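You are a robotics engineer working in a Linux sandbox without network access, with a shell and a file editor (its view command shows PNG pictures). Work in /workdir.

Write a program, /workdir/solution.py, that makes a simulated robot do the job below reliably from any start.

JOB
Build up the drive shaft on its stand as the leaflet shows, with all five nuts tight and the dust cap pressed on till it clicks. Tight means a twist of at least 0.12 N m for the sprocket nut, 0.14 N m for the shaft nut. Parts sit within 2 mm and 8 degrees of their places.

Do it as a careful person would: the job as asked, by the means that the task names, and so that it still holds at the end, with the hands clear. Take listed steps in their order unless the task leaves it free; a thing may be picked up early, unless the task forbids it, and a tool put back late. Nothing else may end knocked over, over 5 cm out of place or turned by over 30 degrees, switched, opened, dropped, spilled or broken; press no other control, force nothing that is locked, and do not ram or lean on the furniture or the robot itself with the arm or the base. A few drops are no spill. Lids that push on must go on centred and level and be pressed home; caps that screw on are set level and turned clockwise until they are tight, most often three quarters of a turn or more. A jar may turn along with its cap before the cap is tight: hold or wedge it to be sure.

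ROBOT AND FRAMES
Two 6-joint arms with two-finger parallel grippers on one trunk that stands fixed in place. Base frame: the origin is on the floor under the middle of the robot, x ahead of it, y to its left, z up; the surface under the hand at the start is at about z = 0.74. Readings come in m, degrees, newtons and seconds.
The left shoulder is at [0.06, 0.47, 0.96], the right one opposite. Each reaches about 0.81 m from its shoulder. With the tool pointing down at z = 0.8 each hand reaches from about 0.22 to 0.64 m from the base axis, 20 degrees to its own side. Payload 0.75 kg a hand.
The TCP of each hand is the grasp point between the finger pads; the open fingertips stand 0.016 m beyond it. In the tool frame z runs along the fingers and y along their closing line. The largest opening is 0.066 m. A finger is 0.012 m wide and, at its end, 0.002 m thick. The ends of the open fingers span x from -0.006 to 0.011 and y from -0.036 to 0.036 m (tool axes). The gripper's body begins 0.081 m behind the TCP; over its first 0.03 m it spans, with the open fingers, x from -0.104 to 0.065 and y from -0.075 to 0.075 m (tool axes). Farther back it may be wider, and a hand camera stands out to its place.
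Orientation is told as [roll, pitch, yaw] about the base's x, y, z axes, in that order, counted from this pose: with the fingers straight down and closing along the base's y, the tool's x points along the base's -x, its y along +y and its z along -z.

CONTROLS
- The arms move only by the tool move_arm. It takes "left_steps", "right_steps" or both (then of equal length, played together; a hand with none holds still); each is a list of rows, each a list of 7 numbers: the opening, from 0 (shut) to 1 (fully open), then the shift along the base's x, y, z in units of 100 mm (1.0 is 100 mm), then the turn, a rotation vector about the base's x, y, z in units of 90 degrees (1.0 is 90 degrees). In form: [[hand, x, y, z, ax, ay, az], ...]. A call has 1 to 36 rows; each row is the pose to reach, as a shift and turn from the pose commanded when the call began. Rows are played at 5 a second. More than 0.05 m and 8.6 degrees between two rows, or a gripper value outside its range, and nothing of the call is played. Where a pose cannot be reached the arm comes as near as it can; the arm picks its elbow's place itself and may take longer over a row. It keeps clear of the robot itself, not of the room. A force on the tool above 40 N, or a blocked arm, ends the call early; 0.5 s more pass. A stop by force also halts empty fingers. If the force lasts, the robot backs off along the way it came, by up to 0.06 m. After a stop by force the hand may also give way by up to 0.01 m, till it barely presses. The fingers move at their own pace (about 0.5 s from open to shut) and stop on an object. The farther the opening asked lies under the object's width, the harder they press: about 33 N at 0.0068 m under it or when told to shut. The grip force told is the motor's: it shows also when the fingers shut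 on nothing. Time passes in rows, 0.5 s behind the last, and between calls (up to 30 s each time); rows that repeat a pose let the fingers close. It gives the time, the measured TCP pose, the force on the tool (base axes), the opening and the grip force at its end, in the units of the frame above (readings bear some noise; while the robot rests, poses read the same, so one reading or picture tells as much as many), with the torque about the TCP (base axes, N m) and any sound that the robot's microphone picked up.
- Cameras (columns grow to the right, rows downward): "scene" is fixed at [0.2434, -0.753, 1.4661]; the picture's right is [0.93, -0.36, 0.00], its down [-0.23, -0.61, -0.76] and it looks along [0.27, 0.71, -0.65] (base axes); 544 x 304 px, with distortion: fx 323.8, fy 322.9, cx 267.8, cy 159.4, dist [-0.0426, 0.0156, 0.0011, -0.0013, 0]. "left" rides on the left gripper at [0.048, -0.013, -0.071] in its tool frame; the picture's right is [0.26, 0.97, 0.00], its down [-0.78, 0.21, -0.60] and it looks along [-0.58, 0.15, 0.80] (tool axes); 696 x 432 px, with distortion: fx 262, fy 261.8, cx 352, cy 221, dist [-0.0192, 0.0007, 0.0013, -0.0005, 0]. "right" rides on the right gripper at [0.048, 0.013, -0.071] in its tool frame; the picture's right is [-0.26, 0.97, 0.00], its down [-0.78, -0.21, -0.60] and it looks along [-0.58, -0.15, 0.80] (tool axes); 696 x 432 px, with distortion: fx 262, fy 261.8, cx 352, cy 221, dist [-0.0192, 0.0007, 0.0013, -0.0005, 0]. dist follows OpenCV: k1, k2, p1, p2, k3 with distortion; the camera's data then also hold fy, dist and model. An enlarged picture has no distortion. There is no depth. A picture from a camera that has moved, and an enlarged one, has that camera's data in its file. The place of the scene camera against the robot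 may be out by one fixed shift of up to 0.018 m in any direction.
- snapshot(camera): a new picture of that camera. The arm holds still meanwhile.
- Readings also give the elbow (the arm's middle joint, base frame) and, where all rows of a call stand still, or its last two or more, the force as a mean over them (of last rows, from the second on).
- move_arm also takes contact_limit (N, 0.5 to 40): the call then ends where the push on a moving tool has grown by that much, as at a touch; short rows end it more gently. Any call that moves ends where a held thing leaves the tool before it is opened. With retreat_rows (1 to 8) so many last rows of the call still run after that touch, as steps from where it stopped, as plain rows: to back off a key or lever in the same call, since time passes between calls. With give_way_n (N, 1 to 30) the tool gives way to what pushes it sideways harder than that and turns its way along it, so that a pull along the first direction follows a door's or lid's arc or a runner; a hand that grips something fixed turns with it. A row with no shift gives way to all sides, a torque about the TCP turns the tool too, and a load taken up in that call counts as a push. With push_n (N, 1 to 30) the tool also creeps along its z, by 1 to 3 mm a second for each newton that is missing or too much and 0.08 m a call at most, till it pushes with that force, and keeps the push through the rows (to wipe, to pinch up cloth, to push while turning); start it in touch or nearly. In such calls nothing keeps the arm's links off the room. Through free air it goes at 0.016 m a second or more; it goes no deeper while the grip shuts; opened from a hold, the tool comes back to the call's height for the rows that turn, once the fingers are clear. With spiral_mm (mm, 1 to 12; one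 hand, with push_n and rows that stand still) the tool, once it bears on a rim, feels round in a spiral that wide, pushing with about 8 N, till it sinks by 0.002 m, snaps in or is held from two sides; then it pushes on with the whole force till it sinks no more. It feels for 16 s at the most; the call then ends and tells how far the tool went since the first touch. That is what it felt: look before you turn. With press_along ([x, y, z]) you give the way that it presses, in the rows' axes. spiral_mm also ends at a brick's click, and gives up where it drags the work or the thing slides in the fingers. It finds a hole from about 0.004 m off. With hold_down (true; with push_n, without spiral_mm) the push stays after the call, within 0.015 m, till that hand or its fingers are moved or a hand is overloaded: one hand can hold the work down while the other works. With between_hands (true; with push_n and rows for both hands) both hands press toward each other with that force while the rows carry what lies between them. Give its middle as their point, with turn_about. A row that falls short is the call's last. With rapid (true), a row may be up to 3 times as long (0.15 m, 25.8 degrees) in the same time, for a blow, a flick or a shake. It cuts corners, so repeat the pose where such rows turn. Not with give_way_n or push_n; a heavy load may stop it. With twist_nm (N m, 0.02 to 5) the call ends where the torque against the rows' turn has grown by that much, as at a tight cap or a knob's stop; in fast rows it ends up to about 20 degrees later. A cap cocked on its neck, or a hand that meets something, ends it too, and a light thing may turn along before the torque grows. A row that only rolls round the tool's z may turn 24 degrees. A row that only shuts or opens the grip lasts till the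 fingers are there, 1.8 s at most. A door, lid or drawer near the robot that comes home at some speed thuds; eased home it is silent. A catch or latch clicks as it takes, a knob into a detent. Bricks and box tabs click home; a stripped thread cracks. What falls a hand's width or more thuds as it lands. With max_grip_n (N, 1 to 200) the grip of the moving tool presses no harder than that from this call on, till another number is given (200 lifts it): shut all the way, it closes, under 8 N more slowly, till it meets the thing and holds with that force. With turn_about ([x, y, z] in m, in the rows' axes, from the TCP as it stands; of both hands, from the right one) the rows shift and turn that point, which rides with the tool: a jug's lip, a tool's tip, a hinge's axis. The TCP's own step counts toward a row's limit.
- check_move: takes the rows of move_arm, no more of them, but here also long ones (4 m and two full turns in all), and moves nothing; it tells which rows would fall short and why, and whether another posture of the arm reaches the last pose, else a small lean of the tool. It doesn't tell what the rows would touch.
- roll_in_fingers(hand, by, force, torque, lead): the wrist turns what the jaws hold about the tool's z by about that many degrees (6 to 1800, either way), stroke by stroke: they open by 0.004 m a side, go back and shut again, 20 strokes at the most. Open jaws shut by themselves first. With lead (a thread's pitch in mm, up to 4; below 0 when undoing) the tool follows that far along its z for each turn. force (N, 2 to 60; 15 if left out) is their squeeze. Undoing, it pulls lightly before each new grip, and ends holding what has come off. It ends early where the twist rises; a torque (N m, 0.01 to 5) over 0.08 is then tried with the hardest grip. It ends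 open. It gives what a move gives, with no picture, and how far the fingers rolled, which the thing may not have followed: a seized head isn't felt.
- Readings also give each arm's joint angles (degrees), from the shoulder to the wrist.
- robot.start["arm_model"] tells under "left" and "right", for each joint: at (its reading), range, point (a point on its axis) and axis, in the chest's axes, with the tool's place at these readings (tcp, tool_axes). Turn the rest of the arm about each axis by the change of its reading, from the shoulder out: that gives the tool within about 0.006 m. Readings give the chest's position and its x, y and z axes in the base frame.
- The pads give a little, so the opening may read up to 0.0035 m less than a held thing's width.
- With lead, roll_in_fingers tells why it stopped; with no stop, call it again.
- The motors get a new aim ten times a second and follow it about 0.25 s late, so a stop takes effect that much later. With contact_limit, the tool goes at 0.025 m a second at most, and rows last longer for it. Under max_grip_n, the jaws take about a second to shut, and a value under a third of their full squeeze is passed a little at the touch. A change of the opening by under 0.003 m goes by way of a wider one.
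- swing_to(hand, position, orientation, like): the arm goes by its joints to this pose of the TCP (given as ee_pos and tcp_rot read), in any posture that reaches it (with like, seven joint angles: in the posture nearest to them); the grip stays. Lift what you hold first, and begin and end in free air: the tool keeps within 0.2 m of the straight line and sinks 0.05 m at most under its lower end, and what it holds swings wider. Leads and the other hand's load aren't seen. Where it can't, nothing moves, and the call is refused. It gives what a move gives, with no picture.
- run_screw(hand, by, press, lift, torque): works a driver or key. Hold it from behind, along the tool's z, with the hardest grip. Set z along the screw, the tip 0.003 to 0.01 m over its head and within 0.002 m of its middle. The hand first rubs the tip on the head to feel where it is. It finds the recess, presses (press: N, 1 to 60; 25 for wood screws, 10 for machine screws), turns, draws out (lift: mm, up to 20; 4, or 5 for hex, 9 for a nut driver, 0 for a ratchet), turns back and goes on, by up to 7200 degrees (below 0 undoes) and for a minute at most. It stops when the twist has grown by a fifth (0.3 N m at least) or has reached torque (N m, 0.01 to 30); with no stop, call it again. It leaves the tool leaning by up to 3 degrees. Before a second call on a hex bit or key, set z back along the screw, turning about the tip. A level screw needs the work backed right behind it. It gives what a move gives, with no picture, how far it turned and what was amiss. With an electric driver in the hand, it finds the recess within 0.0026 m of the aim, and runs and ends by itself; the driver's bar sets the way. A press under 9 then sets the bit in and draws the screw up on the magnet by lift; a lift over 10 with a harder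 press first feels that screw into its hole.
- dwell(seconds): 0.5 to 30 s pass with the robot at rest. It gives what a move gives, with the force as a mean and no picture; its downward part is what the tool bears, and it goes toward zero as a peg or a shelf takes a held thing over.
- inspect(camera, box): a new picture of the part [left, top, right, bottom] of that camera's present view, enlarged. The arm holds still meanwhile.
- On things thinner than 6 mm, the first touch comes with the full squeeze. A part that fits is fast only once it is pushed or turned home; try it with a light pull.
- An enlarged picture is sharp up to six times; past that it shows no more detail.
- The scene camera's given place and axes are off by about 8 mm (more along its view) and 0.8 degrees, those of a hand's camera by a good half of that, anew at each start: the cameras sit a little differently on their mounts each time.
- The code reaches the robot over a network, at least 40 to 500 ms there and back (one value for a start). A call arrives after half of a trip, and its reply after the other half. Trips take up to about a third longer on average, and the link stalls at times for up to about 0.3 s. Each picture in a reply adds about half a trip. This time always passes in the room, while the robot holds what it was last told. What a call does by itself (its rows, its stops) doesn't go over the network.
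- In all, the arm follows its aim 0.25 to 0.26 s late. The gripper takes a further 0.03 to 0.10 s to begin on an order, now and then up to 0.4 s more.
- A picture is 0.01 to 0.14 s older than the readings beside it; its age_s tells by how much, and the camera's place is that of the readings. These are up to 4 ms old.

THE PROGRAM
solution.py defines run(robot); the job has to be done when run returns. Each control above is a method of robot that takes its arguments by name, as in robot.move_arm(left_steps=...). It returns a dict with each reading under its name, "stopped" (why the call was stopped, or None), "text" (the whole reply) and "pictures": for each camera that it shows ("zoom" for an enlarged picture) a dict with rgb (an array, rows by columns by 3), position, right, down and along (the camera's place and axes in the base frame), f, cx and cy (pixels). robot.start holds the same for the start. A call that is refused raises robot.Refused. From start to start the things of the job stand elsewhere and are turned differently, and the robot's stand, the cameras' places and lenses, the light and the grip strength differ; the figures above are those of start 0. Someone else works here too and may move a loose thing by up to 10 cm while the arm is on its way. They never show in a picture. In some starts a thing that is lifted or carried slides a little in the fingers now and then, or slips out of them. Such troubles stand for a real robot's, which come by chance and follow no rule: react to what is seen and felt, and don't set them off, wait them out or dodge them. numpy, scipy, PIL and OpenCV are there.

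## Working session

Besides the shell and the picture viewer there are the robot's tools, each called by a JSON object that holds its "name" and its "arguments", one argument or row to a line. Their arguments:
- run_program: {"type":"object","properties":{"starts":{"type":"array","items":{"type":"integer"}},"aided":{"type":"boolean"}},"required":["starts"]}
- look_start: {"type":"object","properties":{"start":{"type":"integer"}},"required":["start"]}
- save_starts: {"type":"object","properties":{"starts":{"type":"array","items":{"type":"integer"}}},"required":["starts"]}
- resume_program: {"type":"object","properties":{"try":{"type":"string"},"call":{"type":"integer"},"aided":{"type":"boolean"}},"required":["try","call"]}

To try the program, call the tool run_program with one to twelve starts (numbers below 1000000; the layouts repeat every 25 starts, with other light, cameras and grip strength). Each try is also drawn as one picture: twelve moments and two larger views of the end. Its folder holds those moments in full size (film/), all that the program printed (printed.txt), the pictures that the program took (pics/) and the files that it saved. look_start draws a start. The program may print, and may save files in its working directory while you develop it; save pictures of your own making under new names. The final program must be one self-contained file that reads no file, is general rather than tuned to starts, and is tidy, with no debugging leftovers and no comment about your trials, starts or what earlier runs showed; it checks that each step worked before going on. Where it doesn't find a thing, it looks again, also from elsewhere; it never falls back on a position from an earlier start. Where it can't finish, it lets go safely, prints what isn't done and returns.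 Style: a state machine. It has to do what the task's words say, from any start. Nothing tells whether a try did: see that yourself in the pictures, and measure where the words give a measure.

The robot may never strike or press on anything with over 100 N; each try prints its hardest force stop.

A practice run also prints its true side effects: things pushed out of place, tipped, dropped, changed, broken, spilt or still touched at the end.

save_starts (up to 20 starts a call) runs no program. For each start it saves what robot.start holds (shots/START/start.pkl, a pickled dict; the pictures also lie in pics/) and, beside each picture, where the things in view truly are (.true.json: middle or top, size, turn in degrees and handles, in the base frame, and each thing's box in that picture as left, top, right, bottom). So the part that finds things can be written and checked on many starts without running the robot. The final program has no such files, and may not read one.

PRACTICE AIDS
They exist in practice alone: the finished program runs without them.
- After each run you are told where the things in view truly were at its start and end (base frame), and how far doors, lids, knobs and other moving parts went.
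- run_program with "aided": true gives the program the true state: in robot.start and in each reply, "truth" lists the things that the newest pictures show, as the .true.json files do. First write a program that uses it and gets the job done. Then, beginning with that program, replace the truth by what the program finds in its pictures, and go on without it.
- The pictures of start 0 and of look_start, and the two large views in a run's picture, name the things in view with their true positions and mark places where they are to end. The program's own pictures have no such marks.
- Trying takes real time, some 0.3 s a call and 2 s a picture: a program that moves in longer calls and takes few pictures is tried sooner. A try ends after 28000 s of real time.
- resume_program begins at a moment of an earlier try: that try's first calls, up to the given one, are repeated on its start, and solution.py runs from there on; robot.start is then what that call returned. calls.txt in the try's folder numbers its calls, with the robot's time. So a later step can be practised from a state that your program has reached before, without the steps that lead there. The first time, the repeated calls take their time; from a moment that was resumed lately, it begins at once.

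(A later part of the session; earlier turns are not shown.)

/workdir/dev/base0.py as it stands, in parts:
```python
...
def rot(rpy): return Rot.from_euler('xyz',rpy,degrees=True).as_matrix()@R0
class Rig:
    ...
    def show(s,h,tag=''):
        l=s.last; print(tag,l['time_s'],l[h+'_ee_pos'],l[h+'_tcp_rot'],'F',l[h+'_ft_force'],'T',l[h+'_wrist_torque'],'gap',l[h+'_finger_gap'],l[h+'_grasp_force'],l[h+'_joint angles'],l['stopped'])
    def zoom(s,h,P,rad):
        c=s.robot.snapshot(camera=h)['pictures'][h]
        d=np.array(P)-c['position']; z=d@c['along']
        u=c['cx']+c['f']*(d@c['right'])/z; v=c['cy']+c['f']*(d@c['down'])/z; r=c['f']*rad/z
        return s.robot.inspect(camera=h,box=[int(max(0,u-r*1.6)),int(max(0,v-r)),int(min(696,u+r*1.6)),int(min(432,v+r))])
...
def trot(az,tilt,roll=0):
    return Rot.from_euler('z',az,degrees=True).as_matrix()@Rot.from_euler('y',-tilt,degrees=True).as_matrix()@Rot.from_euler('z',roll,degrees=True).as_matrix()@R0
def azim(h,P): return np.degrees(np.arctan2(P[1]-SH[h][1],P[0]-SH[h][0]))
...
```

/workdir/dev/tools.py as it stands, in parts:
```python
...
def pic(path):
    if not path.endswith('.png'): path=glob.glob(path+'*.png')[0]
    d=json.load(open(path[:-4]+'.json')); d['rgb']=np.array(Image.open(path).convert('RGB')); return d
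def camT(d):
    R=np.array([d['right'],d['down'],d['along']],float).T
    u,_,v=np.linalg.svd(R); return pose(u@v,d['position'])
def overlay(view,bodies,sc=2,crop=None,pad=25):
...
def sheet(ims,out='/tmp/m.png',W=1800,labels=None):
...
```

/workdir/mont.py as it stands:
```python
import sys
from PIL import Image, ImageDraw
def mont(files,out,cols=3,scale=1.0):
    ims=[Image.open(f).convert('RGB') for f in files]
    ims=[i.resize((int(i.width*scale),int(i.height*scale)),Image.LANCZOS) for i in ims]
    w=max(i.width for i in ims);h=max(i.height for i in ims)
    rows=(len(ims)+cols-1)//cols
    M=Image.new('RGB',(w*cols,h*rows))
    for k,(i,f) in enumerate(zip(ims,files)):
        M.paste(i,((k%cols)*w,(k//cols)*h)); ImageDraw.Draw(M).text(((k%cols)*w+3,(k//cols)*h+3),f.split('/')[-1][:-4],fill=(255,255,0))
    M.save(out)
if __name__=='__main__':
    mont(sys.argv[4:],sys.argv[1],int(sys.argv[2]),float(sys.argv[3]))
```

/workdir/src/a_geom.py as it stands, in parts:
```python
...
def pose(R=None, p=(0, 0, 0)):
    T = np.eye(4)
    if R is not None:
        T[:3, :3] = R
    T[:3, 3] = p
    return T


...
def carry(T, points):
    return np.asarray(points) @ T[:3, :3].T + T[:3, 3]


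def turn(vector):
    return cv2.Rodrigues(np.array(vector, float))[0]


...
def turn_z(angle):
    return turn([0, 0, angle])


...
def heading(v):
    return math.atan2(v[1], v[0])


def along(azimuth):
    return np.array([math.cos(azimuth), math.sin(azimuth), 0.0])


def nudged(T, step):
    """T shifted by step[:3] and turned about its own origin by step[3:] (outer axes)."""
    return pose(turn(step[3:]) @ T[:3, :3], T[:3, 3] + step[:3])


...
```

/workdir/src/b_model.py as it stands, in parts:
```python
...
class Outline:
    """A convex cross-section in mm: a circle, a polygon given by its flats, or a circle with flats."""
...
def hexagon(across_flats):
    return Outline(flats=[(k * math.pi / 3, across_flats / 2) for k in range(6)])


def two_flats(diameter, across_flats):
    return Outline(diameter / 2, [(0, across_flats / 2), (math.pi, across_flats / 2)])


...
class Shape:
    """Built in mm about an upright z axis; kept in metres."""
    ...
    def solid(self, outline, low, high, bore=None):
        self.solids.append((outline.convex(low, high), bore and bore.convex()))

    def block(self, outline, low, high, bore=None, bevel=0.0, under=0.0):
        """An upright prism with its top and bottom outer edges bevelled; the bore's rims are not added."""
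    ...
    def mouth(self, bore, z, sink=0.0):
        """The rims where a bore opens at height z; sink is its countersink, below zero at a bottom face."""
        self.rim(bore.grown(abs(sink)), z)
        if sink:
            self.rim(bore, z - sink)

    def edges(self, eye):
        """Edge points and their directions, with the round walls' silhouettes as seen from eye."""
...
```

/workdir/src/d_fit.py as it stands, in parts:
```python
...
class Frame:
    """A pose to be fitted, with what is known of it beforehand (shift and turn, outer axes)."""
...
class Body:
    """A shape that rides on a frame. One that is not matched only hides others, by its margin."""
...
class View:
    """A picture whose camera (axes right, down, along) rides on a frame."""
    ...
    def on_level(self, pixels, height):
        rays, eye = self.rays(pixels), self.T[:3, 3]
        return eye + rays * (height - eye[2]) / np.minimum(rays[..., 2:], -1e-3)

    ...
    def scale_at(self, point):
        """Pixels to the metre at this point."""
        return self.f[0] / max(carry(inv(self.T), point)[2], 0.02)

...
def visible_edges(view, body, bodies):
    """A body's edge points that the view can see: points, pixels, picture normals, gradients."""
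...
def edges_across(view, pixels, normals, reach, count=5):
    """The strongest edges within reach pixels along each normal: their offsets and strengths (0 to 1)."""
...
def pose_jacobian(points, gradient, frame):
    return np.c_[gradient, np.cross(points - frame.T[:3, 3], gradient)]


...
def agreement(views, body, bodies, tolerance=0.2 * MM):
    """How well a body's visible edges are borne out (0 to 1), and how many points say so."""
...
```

```bash
cd /workdir; cat > dev/calib.py <<'E'
exec(open('/workdir/dev/tools.py').read())
def calib(make,P,views,frames_T,reaches,fixed=(),sig=1.0,verbose=True):
    """views: list of View (fixed frames); one free pose per view; shared dims"""
    P=dict(P); P0=dict(P); keys=[k for k in P if k not in fixed]
    Ts=[T.copy() for T in frames_T]
    for reach in reaches:
        S=make(**P); rows=[]; n=6*len(views)+len(keys)
        Sk=[make(**{**P,k:P[k]+1e-4}) for k in keys]
        for i,v in enumerate(views):
            fr=Frame(Ts[i],0.01,0.1); b=Body(S,fr)
            pts,px,nr,gr=visible_edges(v,b,[b])
            eye=carry(inv(Ts[i]),v.T[:3,3]); E0,_=S.edges(eye)
            from scipy.spatial import cKDTree
            idx=cKDTree(carry(Ts[i],E0)).query(pts)[1]
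            J=np.zeros((len(pts),n)); J[:,6*i:6*i+6]=pose_jacobian(pts,gr,fr)
            for j,s in enumerate(Sk):
                E1,_=s.edges(eye)
                if len(E1)==len(E0): J[:,6*len(views)+j]=((((E1-E0)[idx])@Ts[i][:3,:3].T)*gr).sum(1)/1e-4
            sc=v.scale_at(pts.mean(0)); span=float(np.clip(reach*sc,2.5,70))
            rows.append((J,*edges_across(v,px,nr,span),np.tile([span,0.6],(len(pts),1))))
        J,pl,st,w=(np.vstack(c) for c in zip(*rows))
        prior=np.diag(np.r_[np.tile([1/.02**2]*3+[1/.2**2]*3,len(views)),np.ones(len(keys))/(sig if reach<0.0011 else 0.02)**2])
        pull=np.r_[np.zeros(6*len(views)),[(P0[k]-P[k])/sig**2 for k in keys]]
        step=np.zeros(n)
        for share in np.geomspace(.45,.16,7):
            width=np.maximum(w[:,:1]*share,w[:,1:])
            m=st*np.exp(-.5*((pl-(J@step)[:,None])/width)**2); m/=(m.sum(1,keepdims=True)+.12)*(2*width)**2
            H=prior+J.T@(J*m.sum(1,keepdims=True)); step=np.linalg.solve(H,pull+J.T@(m*pl).sum(1))
        for i in range(len(views)): Ts[i]=nudged(Ts[i],step[6*i:6*i+6])
        for j,k in enumerate(keys): P[k]+=step[6*len(views)+j]
    sd=np.sqrt(np.diag(np.linalg.inv(H)))[6*len(views):]
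    S=make(**P); bs=[Body(S,Frame(T)) for T in Ts]
    if verbose: print({k:(round(float(P[k]),2),round(float(s),2)) for k,s in zip(keys,sd)},[round(agreement([v],b,[b])[0],2) for v,b in zip(views,bs)])
    return P,Ts,[overlay(v,[b],sc=2.2,crop=True,pad=10) for v,b in zip(views,bs)]
def V(path):
    d=pic(path); return View(d,Frame(camT(d)))
def search(S,v,px,ztop,htop,yaws=(0,),tilts=((0,0),),R=(.004,.002,.001,.0006)):
    best=None
    for y in yaws:
      for t in tilts:
        Rm=turn([t[0]*DEG,t[1]*DEG,0])@turn_z(y*DEG)
        fr=Frame(pose(Rm,v.on_level(np.array(px,float),ztop)-Rm[:,2]*htop),.01,.15,spin=.3); b=Body(S,fr)
        fit([v],[b],R); a=agreement([v],b,[b],.4*MM)[0]
        if best is None or a>best[0]: best=(a,fr.T)
    return best[1]
E
cat > /tmp/c1.py <<'E'
exec(open('/workdir/dev/calib.py').read())
Q='runs/005_start1/pics/'
def spacer(ro,ri,h,c,ci):
    s=Shape(); b=Outline(ri); s.block(Outline(ro),0,h,b,c,c); s.mouth(b,h,ci); s.mouth(b,0,-ci); return s
def bearing(ro,ri,h,c,ci,r1,r2,d):
    s=spacer(ro,ri,h,c,ci); s.rim(Outline(r1),h); s.rim(Outline(r2),h); s.rim(Outline(d),h-0.5); return s
def clamp(ro,t,rb,h,ri,c,ci):
    s=Shape(); b=Outline(ri); s.block(Outline(ro),0,t,b,c); s.block(Outline(rb),t,h,b,c); s.mouth(b,h,ci); s.mouth(b,0,-ci); return s
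def red(ro,t,rb,h,ri,fl,c,rp,pr,ph,pt,ang):
    s=Shape(); b=two_flats(2*ri,2*fl); s.block(Outline(ro),0,t,b,c); s.block(Outline(rb),t,h,b,c); s.mouth(b,h); s.mouth(b,0)
    for k in range(4):
        at=rp*along(k*math.pi/2+ang*DEG)[:2]; s.block(Outline(pr,at=at),t,ph,None,pt)
    return s
def disc(ro,t,rb,h,ri,c,ci,rp,pr):
    s=Shape(); b=Outline(ri); s.block(Outline(ro),0,t,b); s.block(Outline(rb),t,h,b,c); s.mouth(b,h,ci); s.mouth(b,0)
    for k in range(4): s.rim(Outline(pr,at=rp*along(k*math.pi/2)[:2]),t)
    return s
def spro(ro,t,rb,h,ri,c,ci,rp,pr):
    s=Shape(); b=Outline(ri); s.solid(Outline(ro),0,t,b); s.block(Outline(rb),t,h,b,c); s.mouth(b,h,ci); s.mouth(b,0)
    for k in range(8): s.rim(Outline(pr,at=rp*along(k*math.pi/4)[:2]),t)
    return s
def nut(af,h,z0,rc,ri,c,ci):
    s=Shape(); b=Outline(ri); s.block(hexagon(af),z0,h,b,c); s.mouth(b,h,ci)
    if z0>0: s.block(Outline(rc),0,z0,b)
    else: s.mouth(b,0)
    return s
RR=(.002,.0015,.001,.001,.0007,.0005,.0005,.0004,.0004)
ims=[]
def go(make,P,fixed,path,px,zt,yaws=(0,),tilts=((0,0),)):
    v=V(Q+path); T=search(make(**P),v,px,zt,P['h']*MM,yaws,tilts)
    P,Ts,im=calib(make,P,[v],[T],RR,fixed); ims.extend(im); print('   ',Ts[0][:3,3],Ts[0][:3,2],heading(Ts[0][:3,0])/DEG)
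go(spacer,dict(ro=12.5,ri=8.9,h=12,c=.6,ci=.8),('ro','h'),'010',(334,256),.763)
go(spacer,dict(ro=12.5,ri=8.9,h=22,c=.6,ci=.8),('ro','h'),'029',(324,272),.773)
go(bearing,dict(ro=20,ri=8.9,h=12,c=.6,ci=.7,r1=12,r2=17.2,d=16.6),('ro','h'),'004',(334,248),.763)
go(clamp,dict(ro=22,t=3,rb=13,h=12,ri=9,c=.5,ci=.7),('ro','h'),'035',(329,250),.762,tilts=((0,-25),(0,25)))
go(red,dict(ro=37,t=6,rb=14,h=22,ri=8.8,fl=7.3,c=.6,rp=30,pr=3,ph=14,pt=1.4,ang=0.01),('ro','h'),'016',(340,252),.773,yaws=range(0,180,15))
go(disc,dict(ro=59,t=4,rb=22,h=15,ri=14.5,c=.6,ci=.6,rp=30,pr=3.3),('ro','h'),'022',(340,232),.766,yaws=range(0,90,10))
go(red,dict(ro=47,t=6,rb=14,h=22,ri=8.8,fl=7.3,c=.6,rp=36,pr=4,ph=20,pt=.8,ang=0.01),('ro','h'),'042',(219,298),.773,yaws=range(0,180,15))
go(spro,dict(ro=55,t=4,rb=22,h=15,ri=14.5,c=.6,ci=.6,rp=36,pr=4.5),('ro','rp','h'),'048',(345,232),.766,yaws=range(0,45,5))
go(spacer,dict(ro=17,ri=6.5,h=3,c=.3,ci=.4),('ro','h'),'054',(347,243),.762)
go(nut,dict(af=17.5,h=25,z0=4,rc=8,ri=4,c=.4,ci=.5),('h',),'060',(353,270),.776,yaws=range(0,60,10))
go(nut,dict(af=19,h=10,z0=0,rc=8,ri=6,c=.4,ci=.5),('af','z0','rc'),'066',(347,225),.757,yaws=range(0,60,10),tilts=((0,-40),))
sheet(ims)
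E
time python3 /tmp/c1.py
```

```text
{'ri': (8.76, 0.05), 'c': (0.6, 1.0), 'ci': (0.83, 0.06)} [0.63]
    [0.453 0.25  0.746] [-0.019 -0.038  0.999] -0.015720690527348324
{'ri': (8.8, 0.05), 'c': (0.49, 0.04), 'ci': (0.81, 0.05)} [0.7]
    [0.327 0.236 0.746] [-0.018 -0.032  0.999] -0.0177366159857628
{'ri': (8.72, 0.04), 'c': (0.6, 1.0), 'ci': (0.12, 0.06), 'r1': (11.45, 0.05), 'r2': (16.34, 0.04), 'd': (16.6, 1.0)} [0.65]
    [0.345 0.344 0.746] [-0.021 -0.04   0.999] -0.0031948939066888606
{'t': (2.66, 0.62), 'rb': (12.75, 0.06), 'ri': (8.98, 0.06), 'c': (-0.01, 0.04), 'ci': (0.81, 0.06)} [0.84]
    [0.295 0.147 0.741] [-0.433  0.02   0.901] -1.523010430265902
{'t': (7.39, 0.24), 'rb': (13.97, 0.04), 'ri': (8.88, 0.09), 'fl': (7.69, 0.16), 'c': (-0.02, 0.05), 'rp': (31.05, 0.07), 'pr': (3.01, 0.05), 'ph': (13.71, 0.21), 'pt': (1.15, 0.07), 'ang': (-0.03, 0.95)} [0.65]
    [0.552 0.261 0.744] [-0.018 -0.048  0.999] 18.214801953713923
{'t': (3.08, 0.27), 'rb': (21.79, 0.07), 'ri': (14.25, 0.07), 'c': (0.03, 0.08), 'ci': (-0.04, 0.09), 'rp': (29.69, 0.13), 'pr': (3.09, 0.08)} [0.57]
    [0.586 0.439 0.75 ] [ 0.035 -0.051  0.998] 35.32617389464241
{'t': (6.93, 0.13), 'rb': (14.03, 0.05), 'ri': (8.55, 0.09), 'fl': (7.12, 0.15), 'c': (0.96, 0.06), 'rp': (36.11, 0.09), 'pr': (3.32, 0.07), 'ph': (19.96, 0.32), 'pt': (-0.04, 0.15), 'ang': (-0.42, 0.96)} [0.4]
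    [ 0.614 -0.091  0.754] [-0.042  0.067  0.997] -1.6585909537407026
{'t': (3.09, 0.31), 'rb': (21.63, 0.09), 'ri': (13.65, 0.08), 'c': (-0.03, 0.08), 'ci': (0.04, 0.09), 'pr': (4.19, 0.06)} [0.46]
    [ 0.589 -0.241  0.755] [-0.035  0.073  0.997] 4.203348370823742
{'ri': (6.52, 0.06), 'c': (0.01, 0.05), 'ci': (0.04, 0.08)} [0.6]
    [ 0.346 -0.061  0.754] [-0.017  0.047  0.999] -0.010444139666336848
{'af': (16.9, 0.51), 'z0': (5.54, 0.37), 'rc': (8.65, 0.27), 'ri': (4.28, 0.14), 'c': (-0.02, 0.05), 'ci': (0.02, 0.07)} [0.63]
    [0.394 0.01  0.749] [-0.049  0.058  0.997] -23.88040893222969
{'h': (9.05, 0.31), 'ri': (6.74, 0.07), 'c': (0.03, 0.05), 'ci': (-0.07, 0.08)} [0.57]
    [ 0.291 -0.151  0.743] [-0.74   0.057  0.671] 36.29772452537777
real	0m4.403s
user	0m4.111s
sys	0m0.270s
```

View /tmp/m.png

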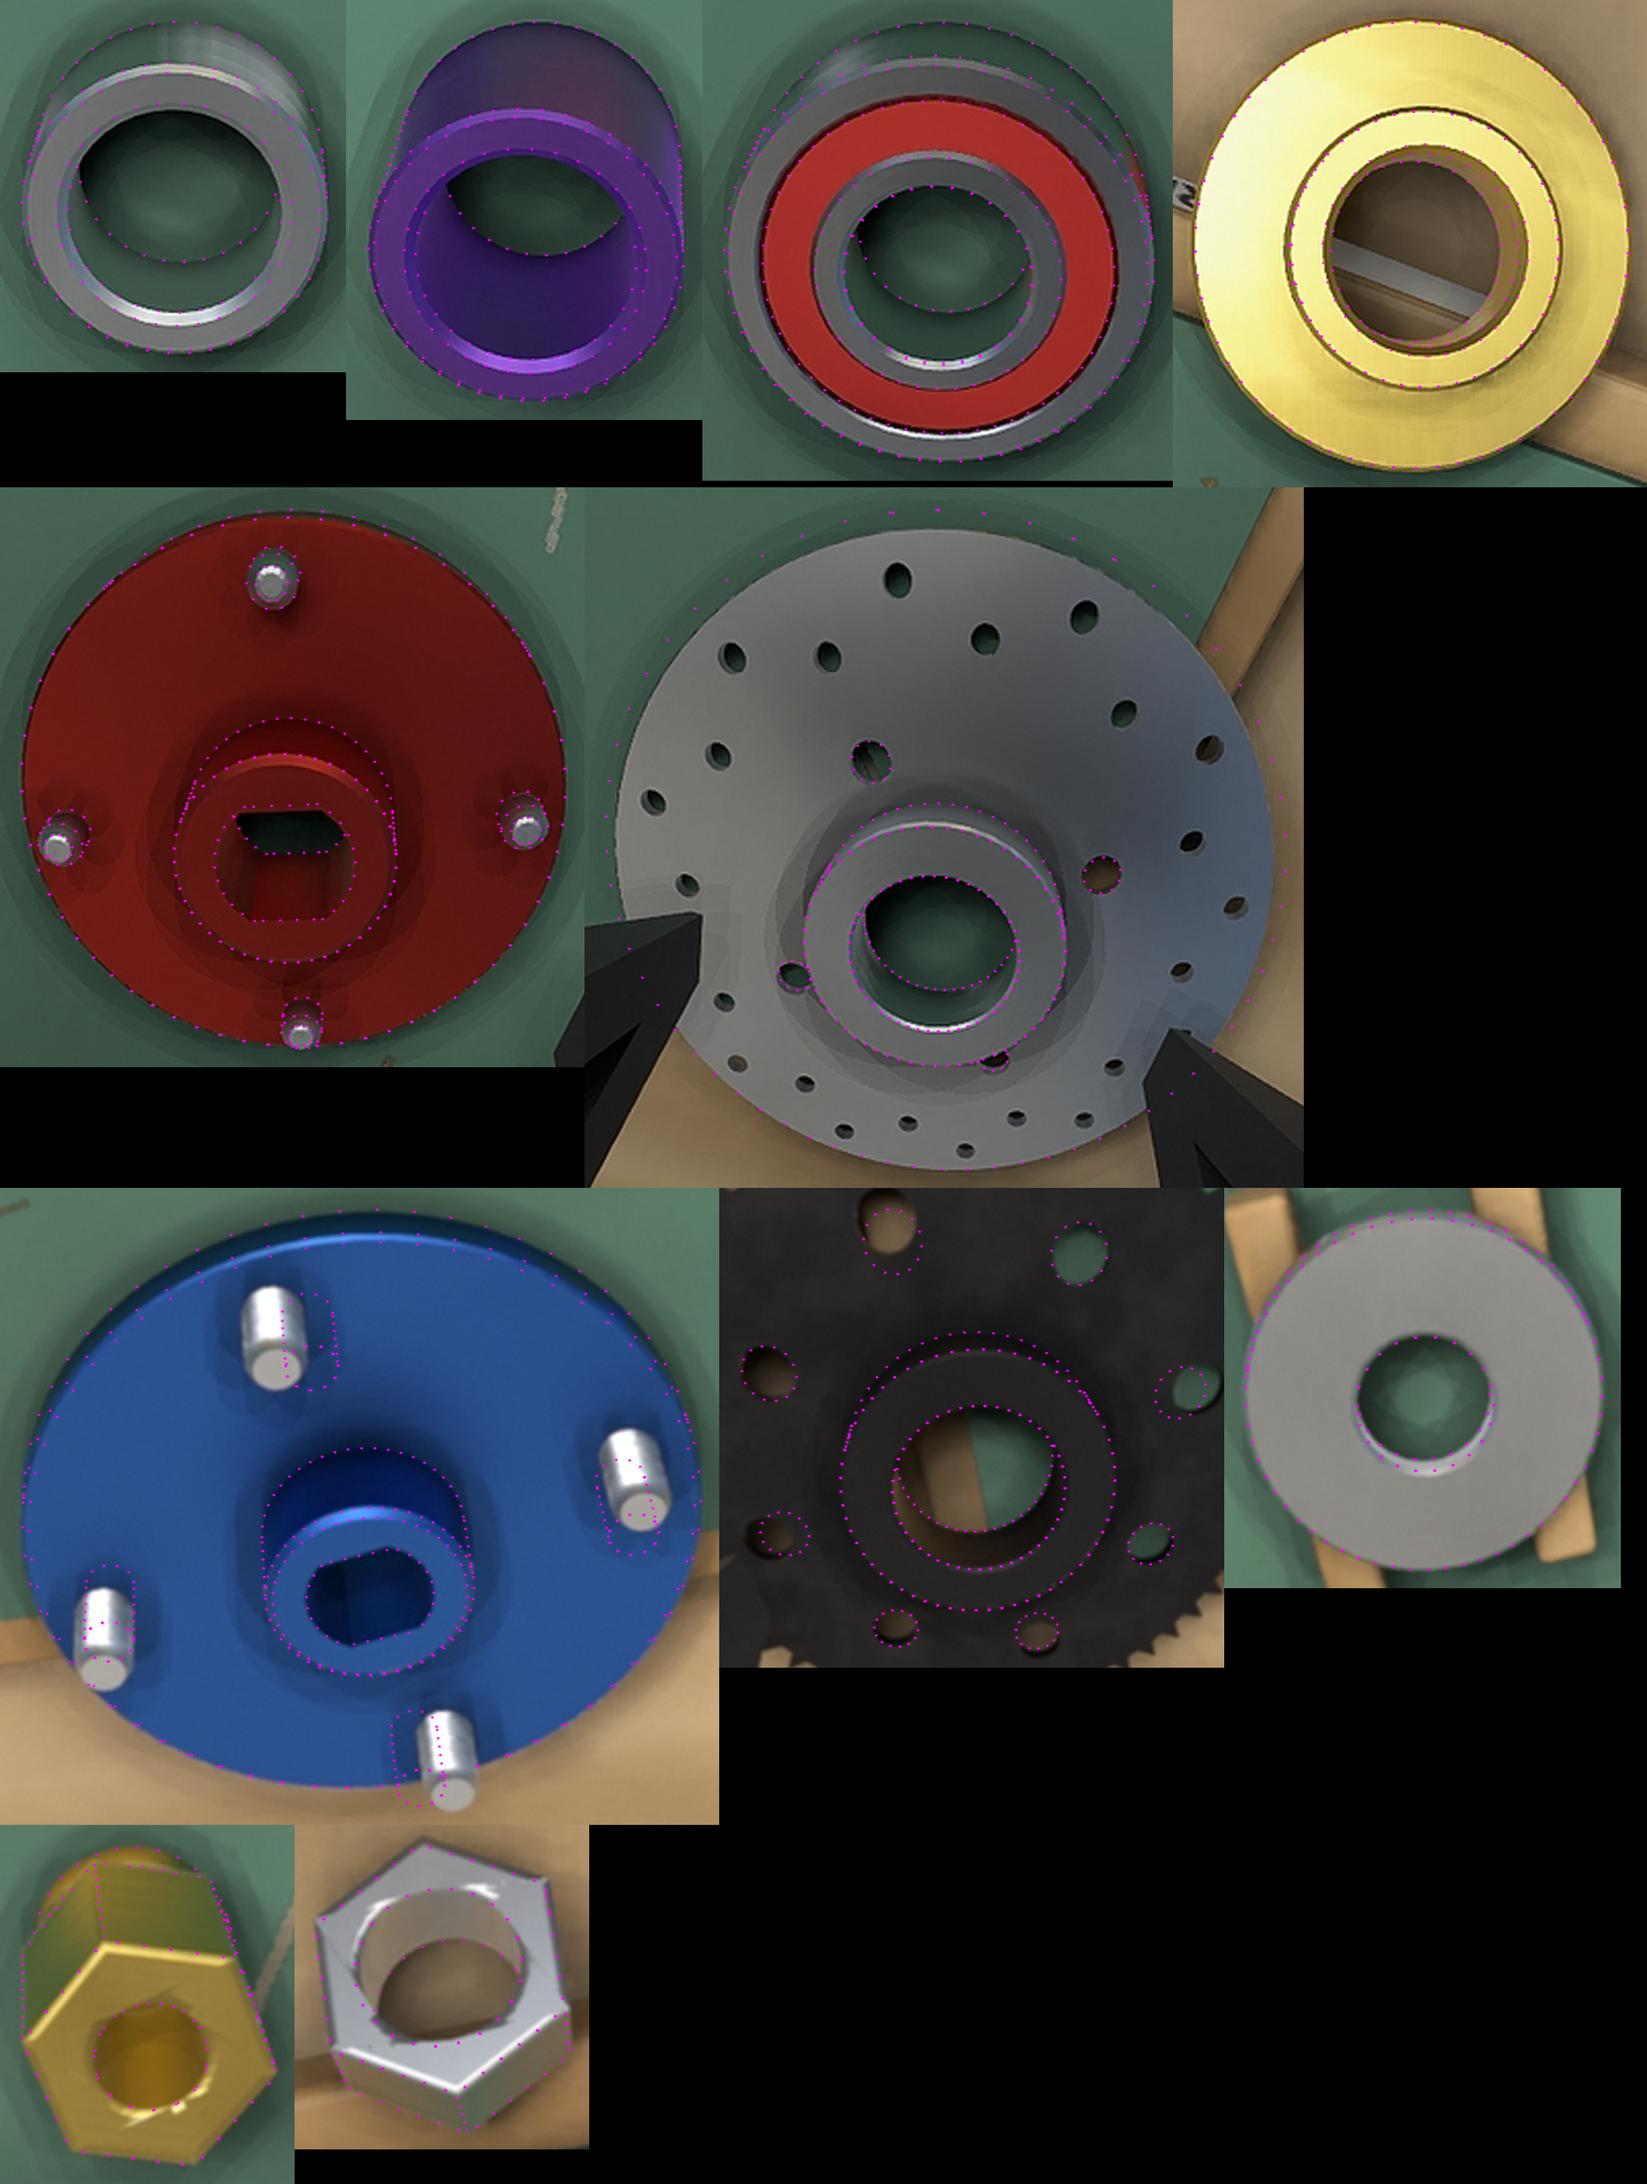

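```bash
cd /workdir; cat dev/base0.py > solution.py; cat >> solution.py <<'E'
def run(robot):
    g=Rig(robot)
    g.go('right',[0.3,-0.35,1.05],trot(0,0))
    L=[((0.338,0.345,0.757),.026),((0.446,0.25,0.757),.02),((0.545,0.261,0.762),.045),((0.584,0.44,0.758),.065),((0.319,0.237,0.762),.022),((0.282,0.149,0.754),.028),((0.379,0.11,0.763),.02),
       ((0.607,-0.052,0.762),.055),((0.591,-0.239,0.758),.065),((0.34,-0.059,0.76),.024),((0.283,-0.149,0.751),.018),((0.472,-0.092,0.76),.024),((0.447,-0.129,0.763),.02)]
    for i,(P,rad) in enumerate(L):
        h='left' if P[1]>0 else 'right'
        if i==7: g.go('left',[0.3,0.45,1.0],rot([0,0,0]))
        P=np.array(P); a=azim(h,P)
        off=np.array([0.007,0,-0.005]) if h=='left' else np.array([0.005,-0.003,-0.005])
        for t,back in ((10,0.04),(35,0.02)):
            if i==7: t=max(t,25)
            R=trot(a,t); 
            look=R@np.array([-0.33,0,0.94])
            p=P+off-look*(back+(0.05 if rad>0.04 else 0))+np.array([0,0,0.03])
            if t<30:
                q,_=g.pose(h); g.go(h,[q[0],q[1],0.88],g.pose(h)[1]); g.go(h,[p[0],p[1],0.88],R)
            g.go(h,p,R); g.show(h,i)
            g.zoom(h,P+off,rad)
E
```

```text
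(no output)
```

{"name": "run_program", "arguments": {
  "starts": [1]
}}

```text
start 1: the program ran to its end; ended at 104 s after 106 calls; force stops 0; side effects: none; picture: runs/007_start1/film.png
truly, at the start (base frame, m): ball bearing middle [0.644, 0.163, 0.752], turned 20.0 degrees; short spacer middle [0.638, 0.247, 0.752], turned -53.0 degrees; red disc hub middle [0.545, 0.261, 0.762], turned -66.0 degrees; brake disc middle [0.584, 0.44, 0.758], turned 42.0 degrees; clamp plate middle [0.282, 0.149, 0.754], turned -166.0 degrees; long spacer middle [0.319, 0.237, 0.762], turned 161.0 degrees; ball bearing middle [0.338, 0.345, 0.757], turned -149.0 degrees; short spacer middle [0.446, 0.25, 0.757], turned 123.0 degrees; blue sprocket hub middle [0.607, -0.052, 0.762], turned 102.0 degrees; chain sprocket middle [0.591, -0.239, 0.758], turned 54.0 degrees; shaft washer middle [0.34, -0.059, 0.76], turned -99.0 degrees; sprocket nut middle [0.641, 0.06, 0.752], turned 99.0 degrees; sprocket nut middle [0.379, 0.11, 0.763], turned -96.0 degrees; sprocket nut middle [0.447, -0.129, 0.763], turned -73.0 degrees; sprocket nut middle [0.389, 0.012, 0.763], turned 102.0 degrees; shaft nut middle [0.283, -0.149, 0.751], turned 35.0 degrees
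truly, at the end (base frame, m): ball bearing middle [0.644, 0.163, 0.752], turned 20.0 degrees; short spacer middle [0.638, 0.247, 0.752], turned -53.0 degrees; red disc hub middle [0.545, 0.261, 0.762], turned -66.0 degrees; brake disc middle [0.584, 0.44, 0.758], turned 42.0 degrees; clamp plate middle [0.282, 0.149, 0.754], turned -166.0 degrees; long spacer middle [0.319, 0.237, 0.762], turned 161.0 degrees; ball bearing middle [0.338, 0.345, 0.757], turned -149.0 degrees; short spacer middle [0.446, 0.25, 0.757], turned 123.0 degrees; blue sprocket hub middle [0.607, -0.052, 0.762], turned 102.0 degrees; chain sprocket middle [0.591, -0.239, 0.758], turned 54.0 degrees; shaft washer middle [0.34, -0.059, 0.76], turned -99.0 degrees; sprocket nut middle [0.641, 0.06, 0.752], turned 99.0 degrees; sprocket nut middle [0.379, 0.11, 0.763], turned -96.0 degrees; sprocket nut middle [0.447, -0.129, 0.763], turned -73.0 degrees; sprocket nut middle [0.389, 0.012, 0.763], turned 102.0 degrees; shaft nut middle [0.283, -0.149, 0.751], turned 35.0 degrees
8, -14.0, 0.9] None
5 44.8 [0.2796, 0.1628, 0.8183] [0.0, -10.1, -55.4] F [0.5, 0.0, 2.4] T [0.12, 0.06, -0.01] gap 0.0659 0.2 [54.3, 15.4, 0.0, 121.4, 0.3, 33.2, -1.4] None
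5 47.2 [0.2789, 0.1609, 0.7962] [0.3, -28.4, -55.6] F [1.3, -1.2, 2.4] T [0.14, 0.07, -0.06] gap 0.0659 0.0 [54.6, 15.4, 0.0, 135.3, 11.6, 0.9, -12.6] None
6 52.1 [0.3761, 0.1221, 0.8275] [0.0, -10.5, -48.4] F [0.8, -0.8, 1.8] T [0.14, 0.09, -0.03] gap 0.0659 0.1 [47.7, 27.3, 0.0, 98.5, 0.2, 43.8, -0.9] None
6 54.5 [0.374, 0.1239, 0.7927] [0.2, -33.8, -48.6] F [1.7, -2.6, -2.0] T [0.08, 0.05, -0.04] gap 0.0659 0.1 [47.7, 25.8, 0.0, 119.2, 13.7, 1.3, -14.5] None
7 64.8 [0.5643, -0.0911, 0.8569] [0.1, -25.3, 37.6] F [1.4, 1.9, 2.5] T [-0.11, 0.13, -0.03] gap 0.0659 0.1 [36.8, 46.4, 0.0, 60.3, 0.7, 48.1, -1.2] None
7 66.6 [0.5655, -0.0903, 0.8148] [0.0, -33.8, 37.3] F [6.1, 4.2, -1.2] T [-0.07, 0.08, 0.01] gap 0.0659 0.0 [36.8, 46.2, 0.0, 72.4, 0.7, 27.6, -1.1] None
8 71.5 [0.5564, -0.2573, 0.879] [0.0, -11.4, 23.5] F [2.0, 1.6, 2.1] T [-0.11, 0.15, 0.0] gap 0.0659 0.1 [23.2, 34.2, 0.0, 75.3, 0.1, 59.1, -0.5] None
8 73.6 [0.5413, -0.2662, 0.8109] [-0.1, -33.4, 23.7] F [7.5, 3.7, -4.4] T [-0.1, 0.12, 0.05] gap 0.0659 0.1 [22.8, 29.9, 0.0, 105.2, 1.9, 11.5, -2.6] None
9 79.6 [0.3363, -0.0761, 0.8231] [0.1, -10.2, 55.5] F [-0.1, 0.9, 1.6] T [-0.14, 0.13, -0.02] gap 0.0659 0.1 [54.9, 29.6, 0.0, 95.3, 0.3, 45.0, -0.8] None
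9 82.0 [0.3353, -0.0779, 0.7877] [-0.5, -33.9, 56.0] F [2.5, 3.6, -2.5] T [-0.06, 0.04, 0.03] gap 0.0659 0.0 [54.9, 27.9, 0.0, 116.5, 5.2, 1.8, -6.1] None
10 87.0 [0.2764, -0.1686, 0.82] [0.0, -10.8, 55.3] F [0.6, 1.3, 3.2] T [-0.14, 0.07, 0.03] gap 0.0659 0.0 [54.2, 14.0, 0.0, 123.3, 0.3, 31.9, -1.3] None
10 89.5 [0.2791, -0.1653, 0.7866] [0.2, -34.7, 55.3] F [0.1, 1.3, 3.3] T [-0.14, 0.12, -0.01] gap 0.0659 0.0 [53.7, 17.6, 0.0, 140.0, -5.1, -12.3, 3.6] None
11 93.4 [0.2771, -0.1693, 0.8308] [-0.3, -33.8, 55.2] F [-0.1, -1.3, -1.5] T [0.14, -0.04, -0.05] gap 0.0659 0.1 [54.0, 7.6, 0.0, 139.9, -16.7, -1.3, 15.6] None
11 96.5 [0.4649, -0.1043, 0.7983] [0.8, -35.5, 41.8] F [-4.2, -3.3, 1.7] T [0.16, -0.12, -0.04] gap 0.0659 0.0 [41.8, 34.4, 0.0, 100.9, 4.6, 9.3, -4.5] None
12 101.2 [0.4396, -0.1424, 0.829] [-0.2, -10.6, 41.5] F [1.4, 1.2, 1.6] T [-0.1, 0.14, 0.0] gap 0.0659 0.2 [40.8, 32.0, 0.0, 89.7, 0.0, 47.7, -0.7] None
12 103.4 [0.4375, -0.1458, 0.788] [0.3, -33.3, 41.2] F [4.0, 4.0, -2.7] T [-0.05, 0.09, 0.04] gap 0.0659 0.0 [40.4, 30.0, 0.0, 111.6, 8.3, 5.2, -9.0] None
```

```bash
cd /workdir; R=$(ls -d runs/* | tail -1); F=($(ls $R/pics/*zoom.png)); echo ${#F[@]}; python3 mont.py /tmp/m.png 5 0.55 ${F[@]}
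```

```text
26
```

View /tmp/m.png

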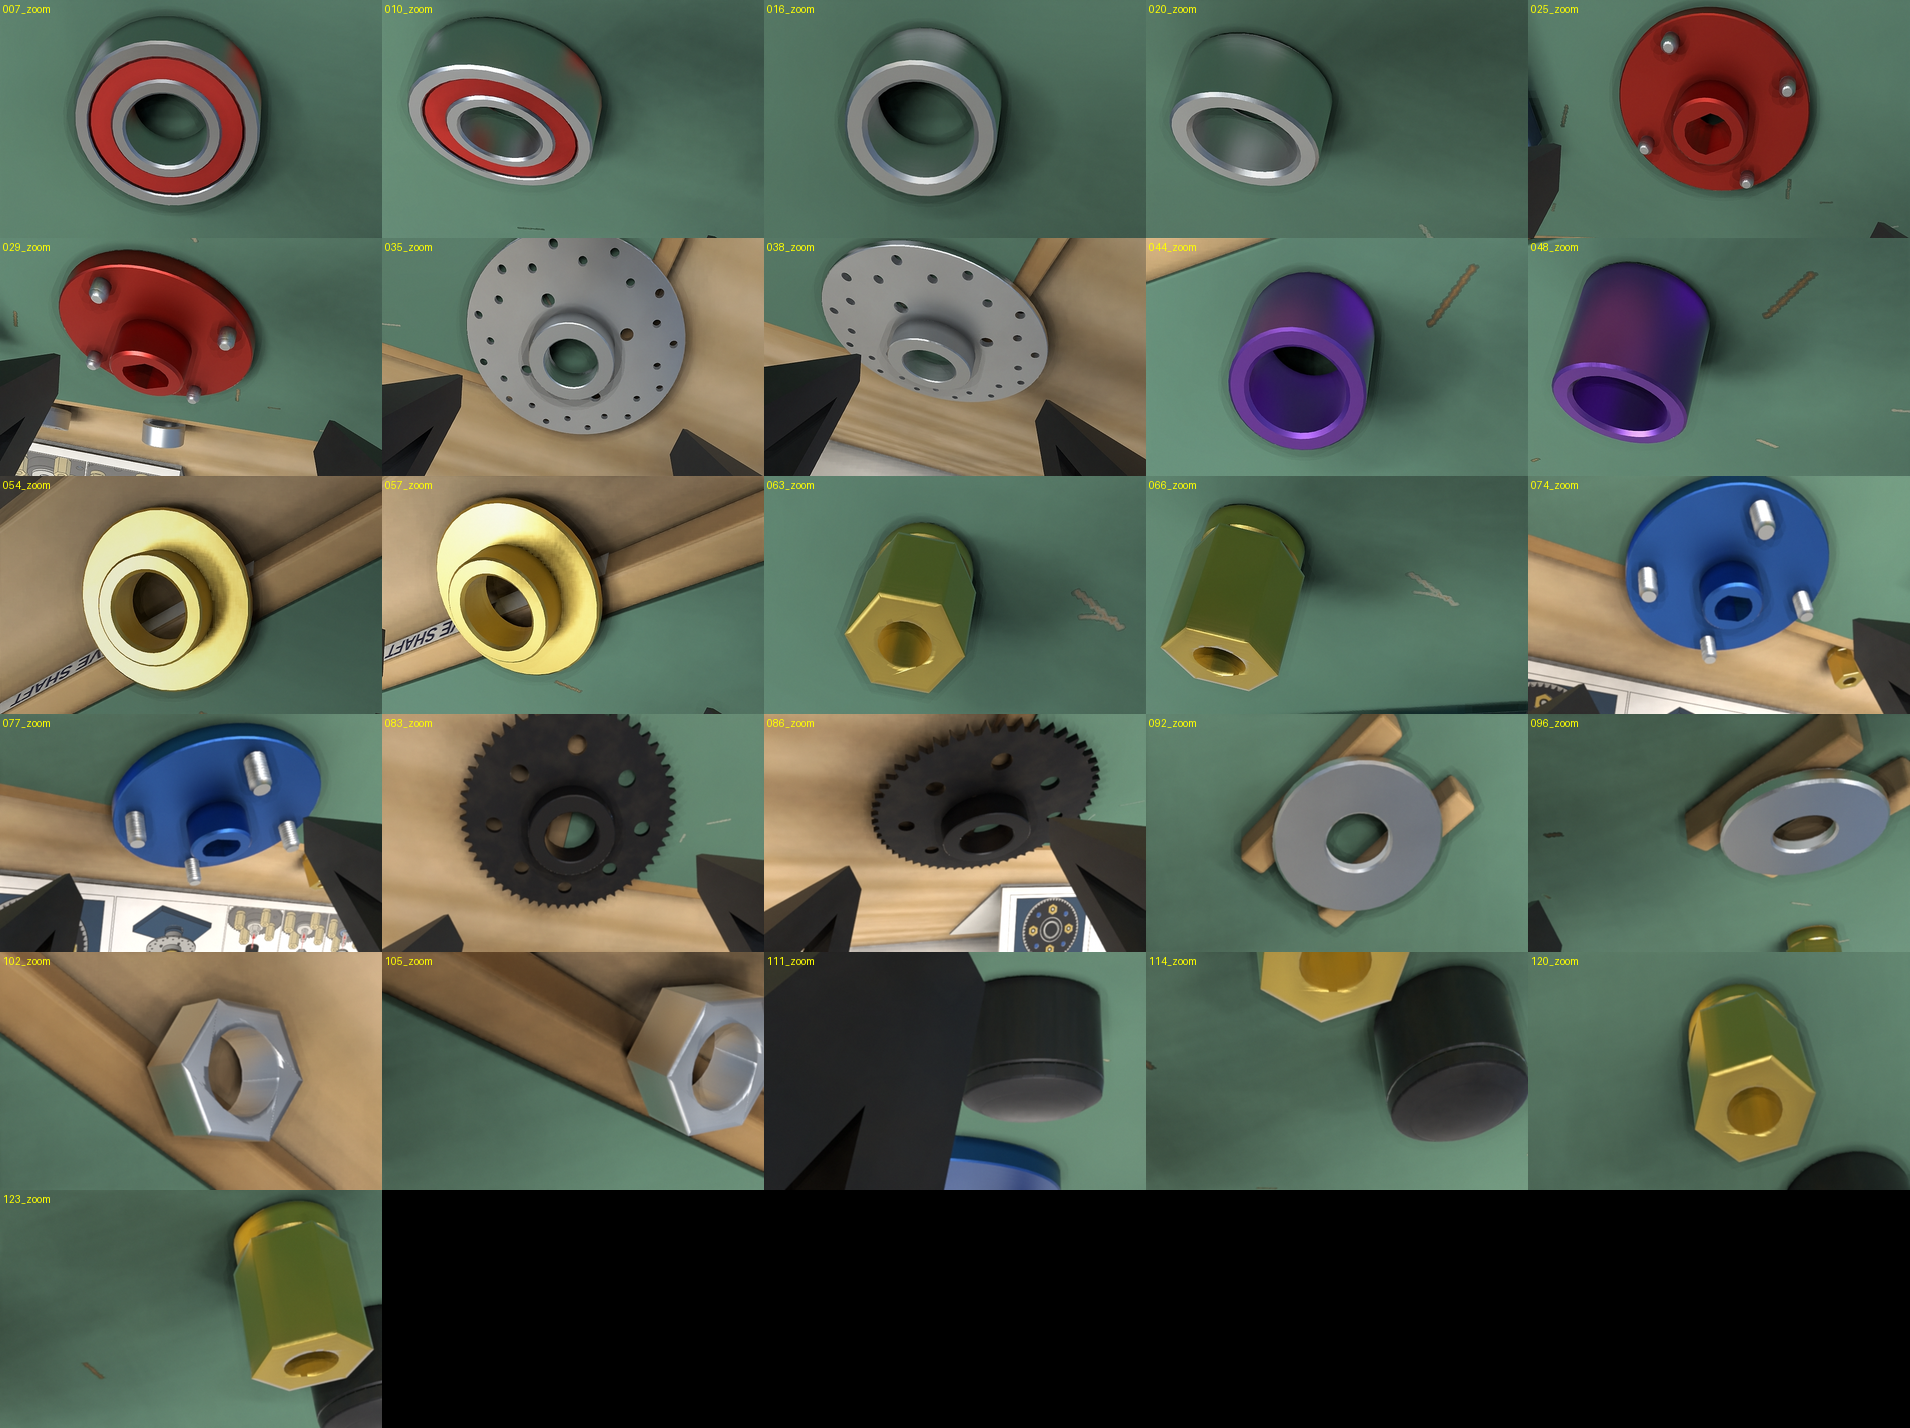

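```bash
cd /workdir; python3 - <<'E'
s=open('/tmp/c1.py').read()
s=s[:s.index('RR=')]
s=s.replace("s.rim(Outline(pr,at=rp*along(k*math.pi/4)[:2]),t)","s.rim(Outline((pr,pr2)[k%2],at=(rp,rp2)[k%2]*along(k*math.pi/4)[:2]),t)").replace("def spro(ro,t,rb,h,ri,c,ci,rp,pr)","def spro(ro,t,rb,h,ri,c,ci,rp,pr,rp2,pr2)")
s=s.replace("s.block(Outline(ro),0,t,b,c); s.block(Outline(rb),t,h,b,c); s.mouth(b,h); s.mouth(b,0)","s.block(Outline(ro),0,t,b,c); s.block(Outline(rb),t,h,b,c2); s.mouth(b,h); s.mouth(b,0)").replace("def red(ro,t,rb,h,ri,fl,c,","def red(ro,t,rb,h,ri,fl,c,c2,")
s+='''
def cap(ro,h,z1,rt):
    s=Shape(); s.block(Outline(ro),0,h); s.rim(Outline(ro),z1); return s
RR=(.002,.0015,.001,.001,.0007,.0005,.0005,.0004,.0004,.0003,.0003)
ims=[]
Q='runs/007_start1/pics/'
def go(make,P,fixed,paths,yaws=(0,),tilts=((0,0),),z=0.751):
    vs=[];Ts=[]
    for path,px in paths:
        v=V(Q+path); vs.append(v); Ts.append(search(make(**P),v,np.array(px)/0.55,z-0.005+P['h']*MM,P['h']*MM,yaws,tilts))
    P,Ts,im=calib(make,P,vs,Ts,RR,fixed); ims.extend([cv2.resize(i,None,fx=.62,fy=.62,interpolation=cv2.INTER_AREA) for i in im]); print('   ',[(T[:3,3],round(heading(T[:3,0])/DEG)) for T in Ts])
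go(spacer,dict(ro=12.5,ri=8.8,h=12,c=.5,ci=.8),('ro',),[('016',(157,129)),('020',(100,139))])
go(spacer,dict(ro=12.5,ri=8.8,h=22,c=.5,ci=.8),('ro',),[('044',(152,150)),('048',(92,165))])
go(bearing,dict(ro=20,ri=8.8,h=12,c=.6,ci=.7,r1=11.6,r2=17,d=16.5),('ro',),[('007',(166,124)),('010',(118,126))])
go(clamp,dict(ro=22,t=3,rb=12.5,h=12,ri=8.9,c=.4,ci=.4),('ro',),[('054',(155,131)),('057',(118,135))],tilts=((0,-25),),z=.748)
go(red,dict(ro=37,t=7,rb=14,h=22,ri=8.8,fl=7.5,c=.6,c2=.8,rp=31,pr=3,ph=14,pt=1.2,ang=0.01),('ro',),[('025',(180,133)),('029',(146,137))],yaws=(18,25))
go(disc,dict(ro=59,t=3,rb=22.5,h=15,ri=14.5,c=.6,ci=.6,rp=31,pr=3.3),('ro',),[('035',(189,124)),('038',(164,127))],yaws=(35,42))
go(red,dict(ro=47,t=7,rb=14,h=22,ri=8.8,fl=7.5,c=.8,c2=.8,rp=36,pr=4,ph=20,pt=.6,ang=0.01),('ro',),[('074',(205,131)),('077',(222,133))],yaws=(5,12,19))
go(spro,dict(ro=55,t=4,rb=22,h=15,ri=14.3,c=.3,ci=.3,rp=36,pr=4.5,rp2=39,pr2=4.5),('ro','rp'),[('083',(190,123)),('086',(215,123))],yaws=(4,9,49,54))
go(spacer,dict(ro=17,ri=6.5,h=3,c=.3,ci=.3),('ro',),[('092',(212,124)),('096',(277,115))],z=.759)
go(nut,dict(af=17,h=25,z0=5,rc=8.5,ri=4.2,c=.3,ci=.2),('h',),[('063',(141,168)),('066',(73,184)),('120',(226,158))],yaws=range(0,60,10))
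go(nut,dict(af=19,h=10,z0=0,rc=8,ri=6.3,c=.3,ci=.2),('af','z0','rc'),[('102',(247,118))],yaws=range(0,60,10),tilts=((0,-43),),z=.746)
sheet(ims)
'''
open('/tmp/c2.py','w').write(s)
E
time python3 /tmp/c2.py
```

```text
{'ri': (8.79, 0.02), 'h': (12.02, 0.04), 'c': (0.5, 0.02), 'ci': (0.8, 0.02)} [0.76, 0.78]
    [(array([0.451, 0.245, 0.746]), 0), (array([0.447, 0.237, 0.748]), 0)]
{'ri': (8.79, 0.02), 'h': (22.06, 0.07), 'c': (0.5, 0.02), 'ci': (0.8, 0.02)} [0.77, 0.78]
    [(array([0.324, 0.231, 0.746]), 0), (array([0.318, 0.224, 0.748]), 0)]
{'ri': (8.78, 0.02), 'h': (12.02, 0.04), 'c': (0.5, 0.02), 'ci': (0.61, 0.02), 'r1': (11.5, 0.02), 'r2': (17.08, 0.02), 'd': (16.5, 1.0)} [0.77, 0.8]
    [(array([0.343, 0.34 , 0.746]), 0), (array([0.34 , 0.332, 0.748]), 0)]
{'t': (3.01, 0.09), 'rb': (12.79, 0.01), 'h': (12.21, 0.09), 'ri': (9.0, 0.03), 'c': (0.0, 0.02), 'ci': (0.81, 0.03)} [0.82, 0.76]
    [(array([0.289, 0.14 , 0.741]), 0), (array([0.283, 0.134, 0.744]), 0)]
{'t': (6.61, 0.08), 'rb': (14.01, 0.02), 'h': (21.44, 0.09), 'ri': (8.68, 0.05), 'fl': (7.25, 0.07), 'c': (0.47, 0.03), 'c2': (1.02, 0.03), 'rp': (31.05, 0.04), 'pr': (3.0, 0.03), 'ph': (13.05, 0.1), 'pt': (1.21, 0.05), 'ang': (0.2, 0.82)} [0.68, 0.68]
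    [(array([0.551, 0.259, 0.746]), 18), (array([0.547, 0.248, 0.747]), 17)]
{'t': (2.69, 0.11), 'rb': (22.62, 0.04), 'h': (14.75, 0.1), 'ri': (14.07, 0.05), 'c': (0.52, 0.05), 'ci': (0.61, 0.05), 'rp': (30.54, 0.08), 'pr': (3.39, 0.05)} [0.64, 0.58]
    [(array([0.588, 0.44 , 0.749]), 35), (array([0.587, 0.428, 0.749]), 35)]
{'t': (6.35, 0.09), 'rb': (14.01, 0.03), 'h': (21.26, 0.1), 'ri': (8.52, 0.06), 'fl': (7.06, 0.11), 'c': (0.58, 0.04), 'c2': (1.07, 0.04), 'rp': (36.32, 0.06), 'pr': (4.13, 0.04), 'ph': (19.03, 0.13), 'pt': (1.0, 0.07), 'ang': (-0.38, 0.91)} [0.44, 0.46]
    [(array([ 0.607, -0.052,  0.746]), 6), (array([ 0.604, -0.045,  0.746]), 7)]
{'t': (2.53, 0.14), 'rb': (21.83, 0.05), 'h': (13.45, 0.14), 'ri': (13.52, 0.05), 'c': (-0.09, 0.04), 'ci': (0.04, 0.05), 'pr': (4.2, 0.04), 'rp2': (38.86, 0.09), 'pr2': (4.22, 0.04)} [0.54, 0.54]
    [(array([ 0.587, -0.246,  0.758]), 49), (array([ 0.581, -0.231,  0.752]), 52)]
{'ri': (6.32, 0.02), 'h': (2.09, 0.03), 'c': (0.01, 0.02), 'ci': (-0.02, 0.02)} [0.72, 0.72]
    [(array([ 0.342, -0.059,  0.756]), 0), (array([ 0.332, -0.051,  0.756]), 0)]
{'af': (17.32, 0.06), 'z0': (4.66, 0.05), 'rc': (8.94, 0.04), 'ri': (4.41, 0.03), 'c': (0.0, 0.02), 'ci': (0.0, 0.02)} [0.72, 0.73, 0.71]
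    [(array([0.384, 0.103, 0.745]), 18), (array([0.378, 0.096, 0.747]), 19), (array([ 0.449, -0.129,  0.746]), -17)]
{'h': (9.62, 0.09), 'ri': (6.39, 0.03), 'c': (-0.01, 0.02), 'ci': (0.0, 0.03)} [0.66]
    [(array([ 0.287, -0.149,  0.745]), -44)]
real	0m6.985s
user	0m6.593s
sys	0m0.307s
```

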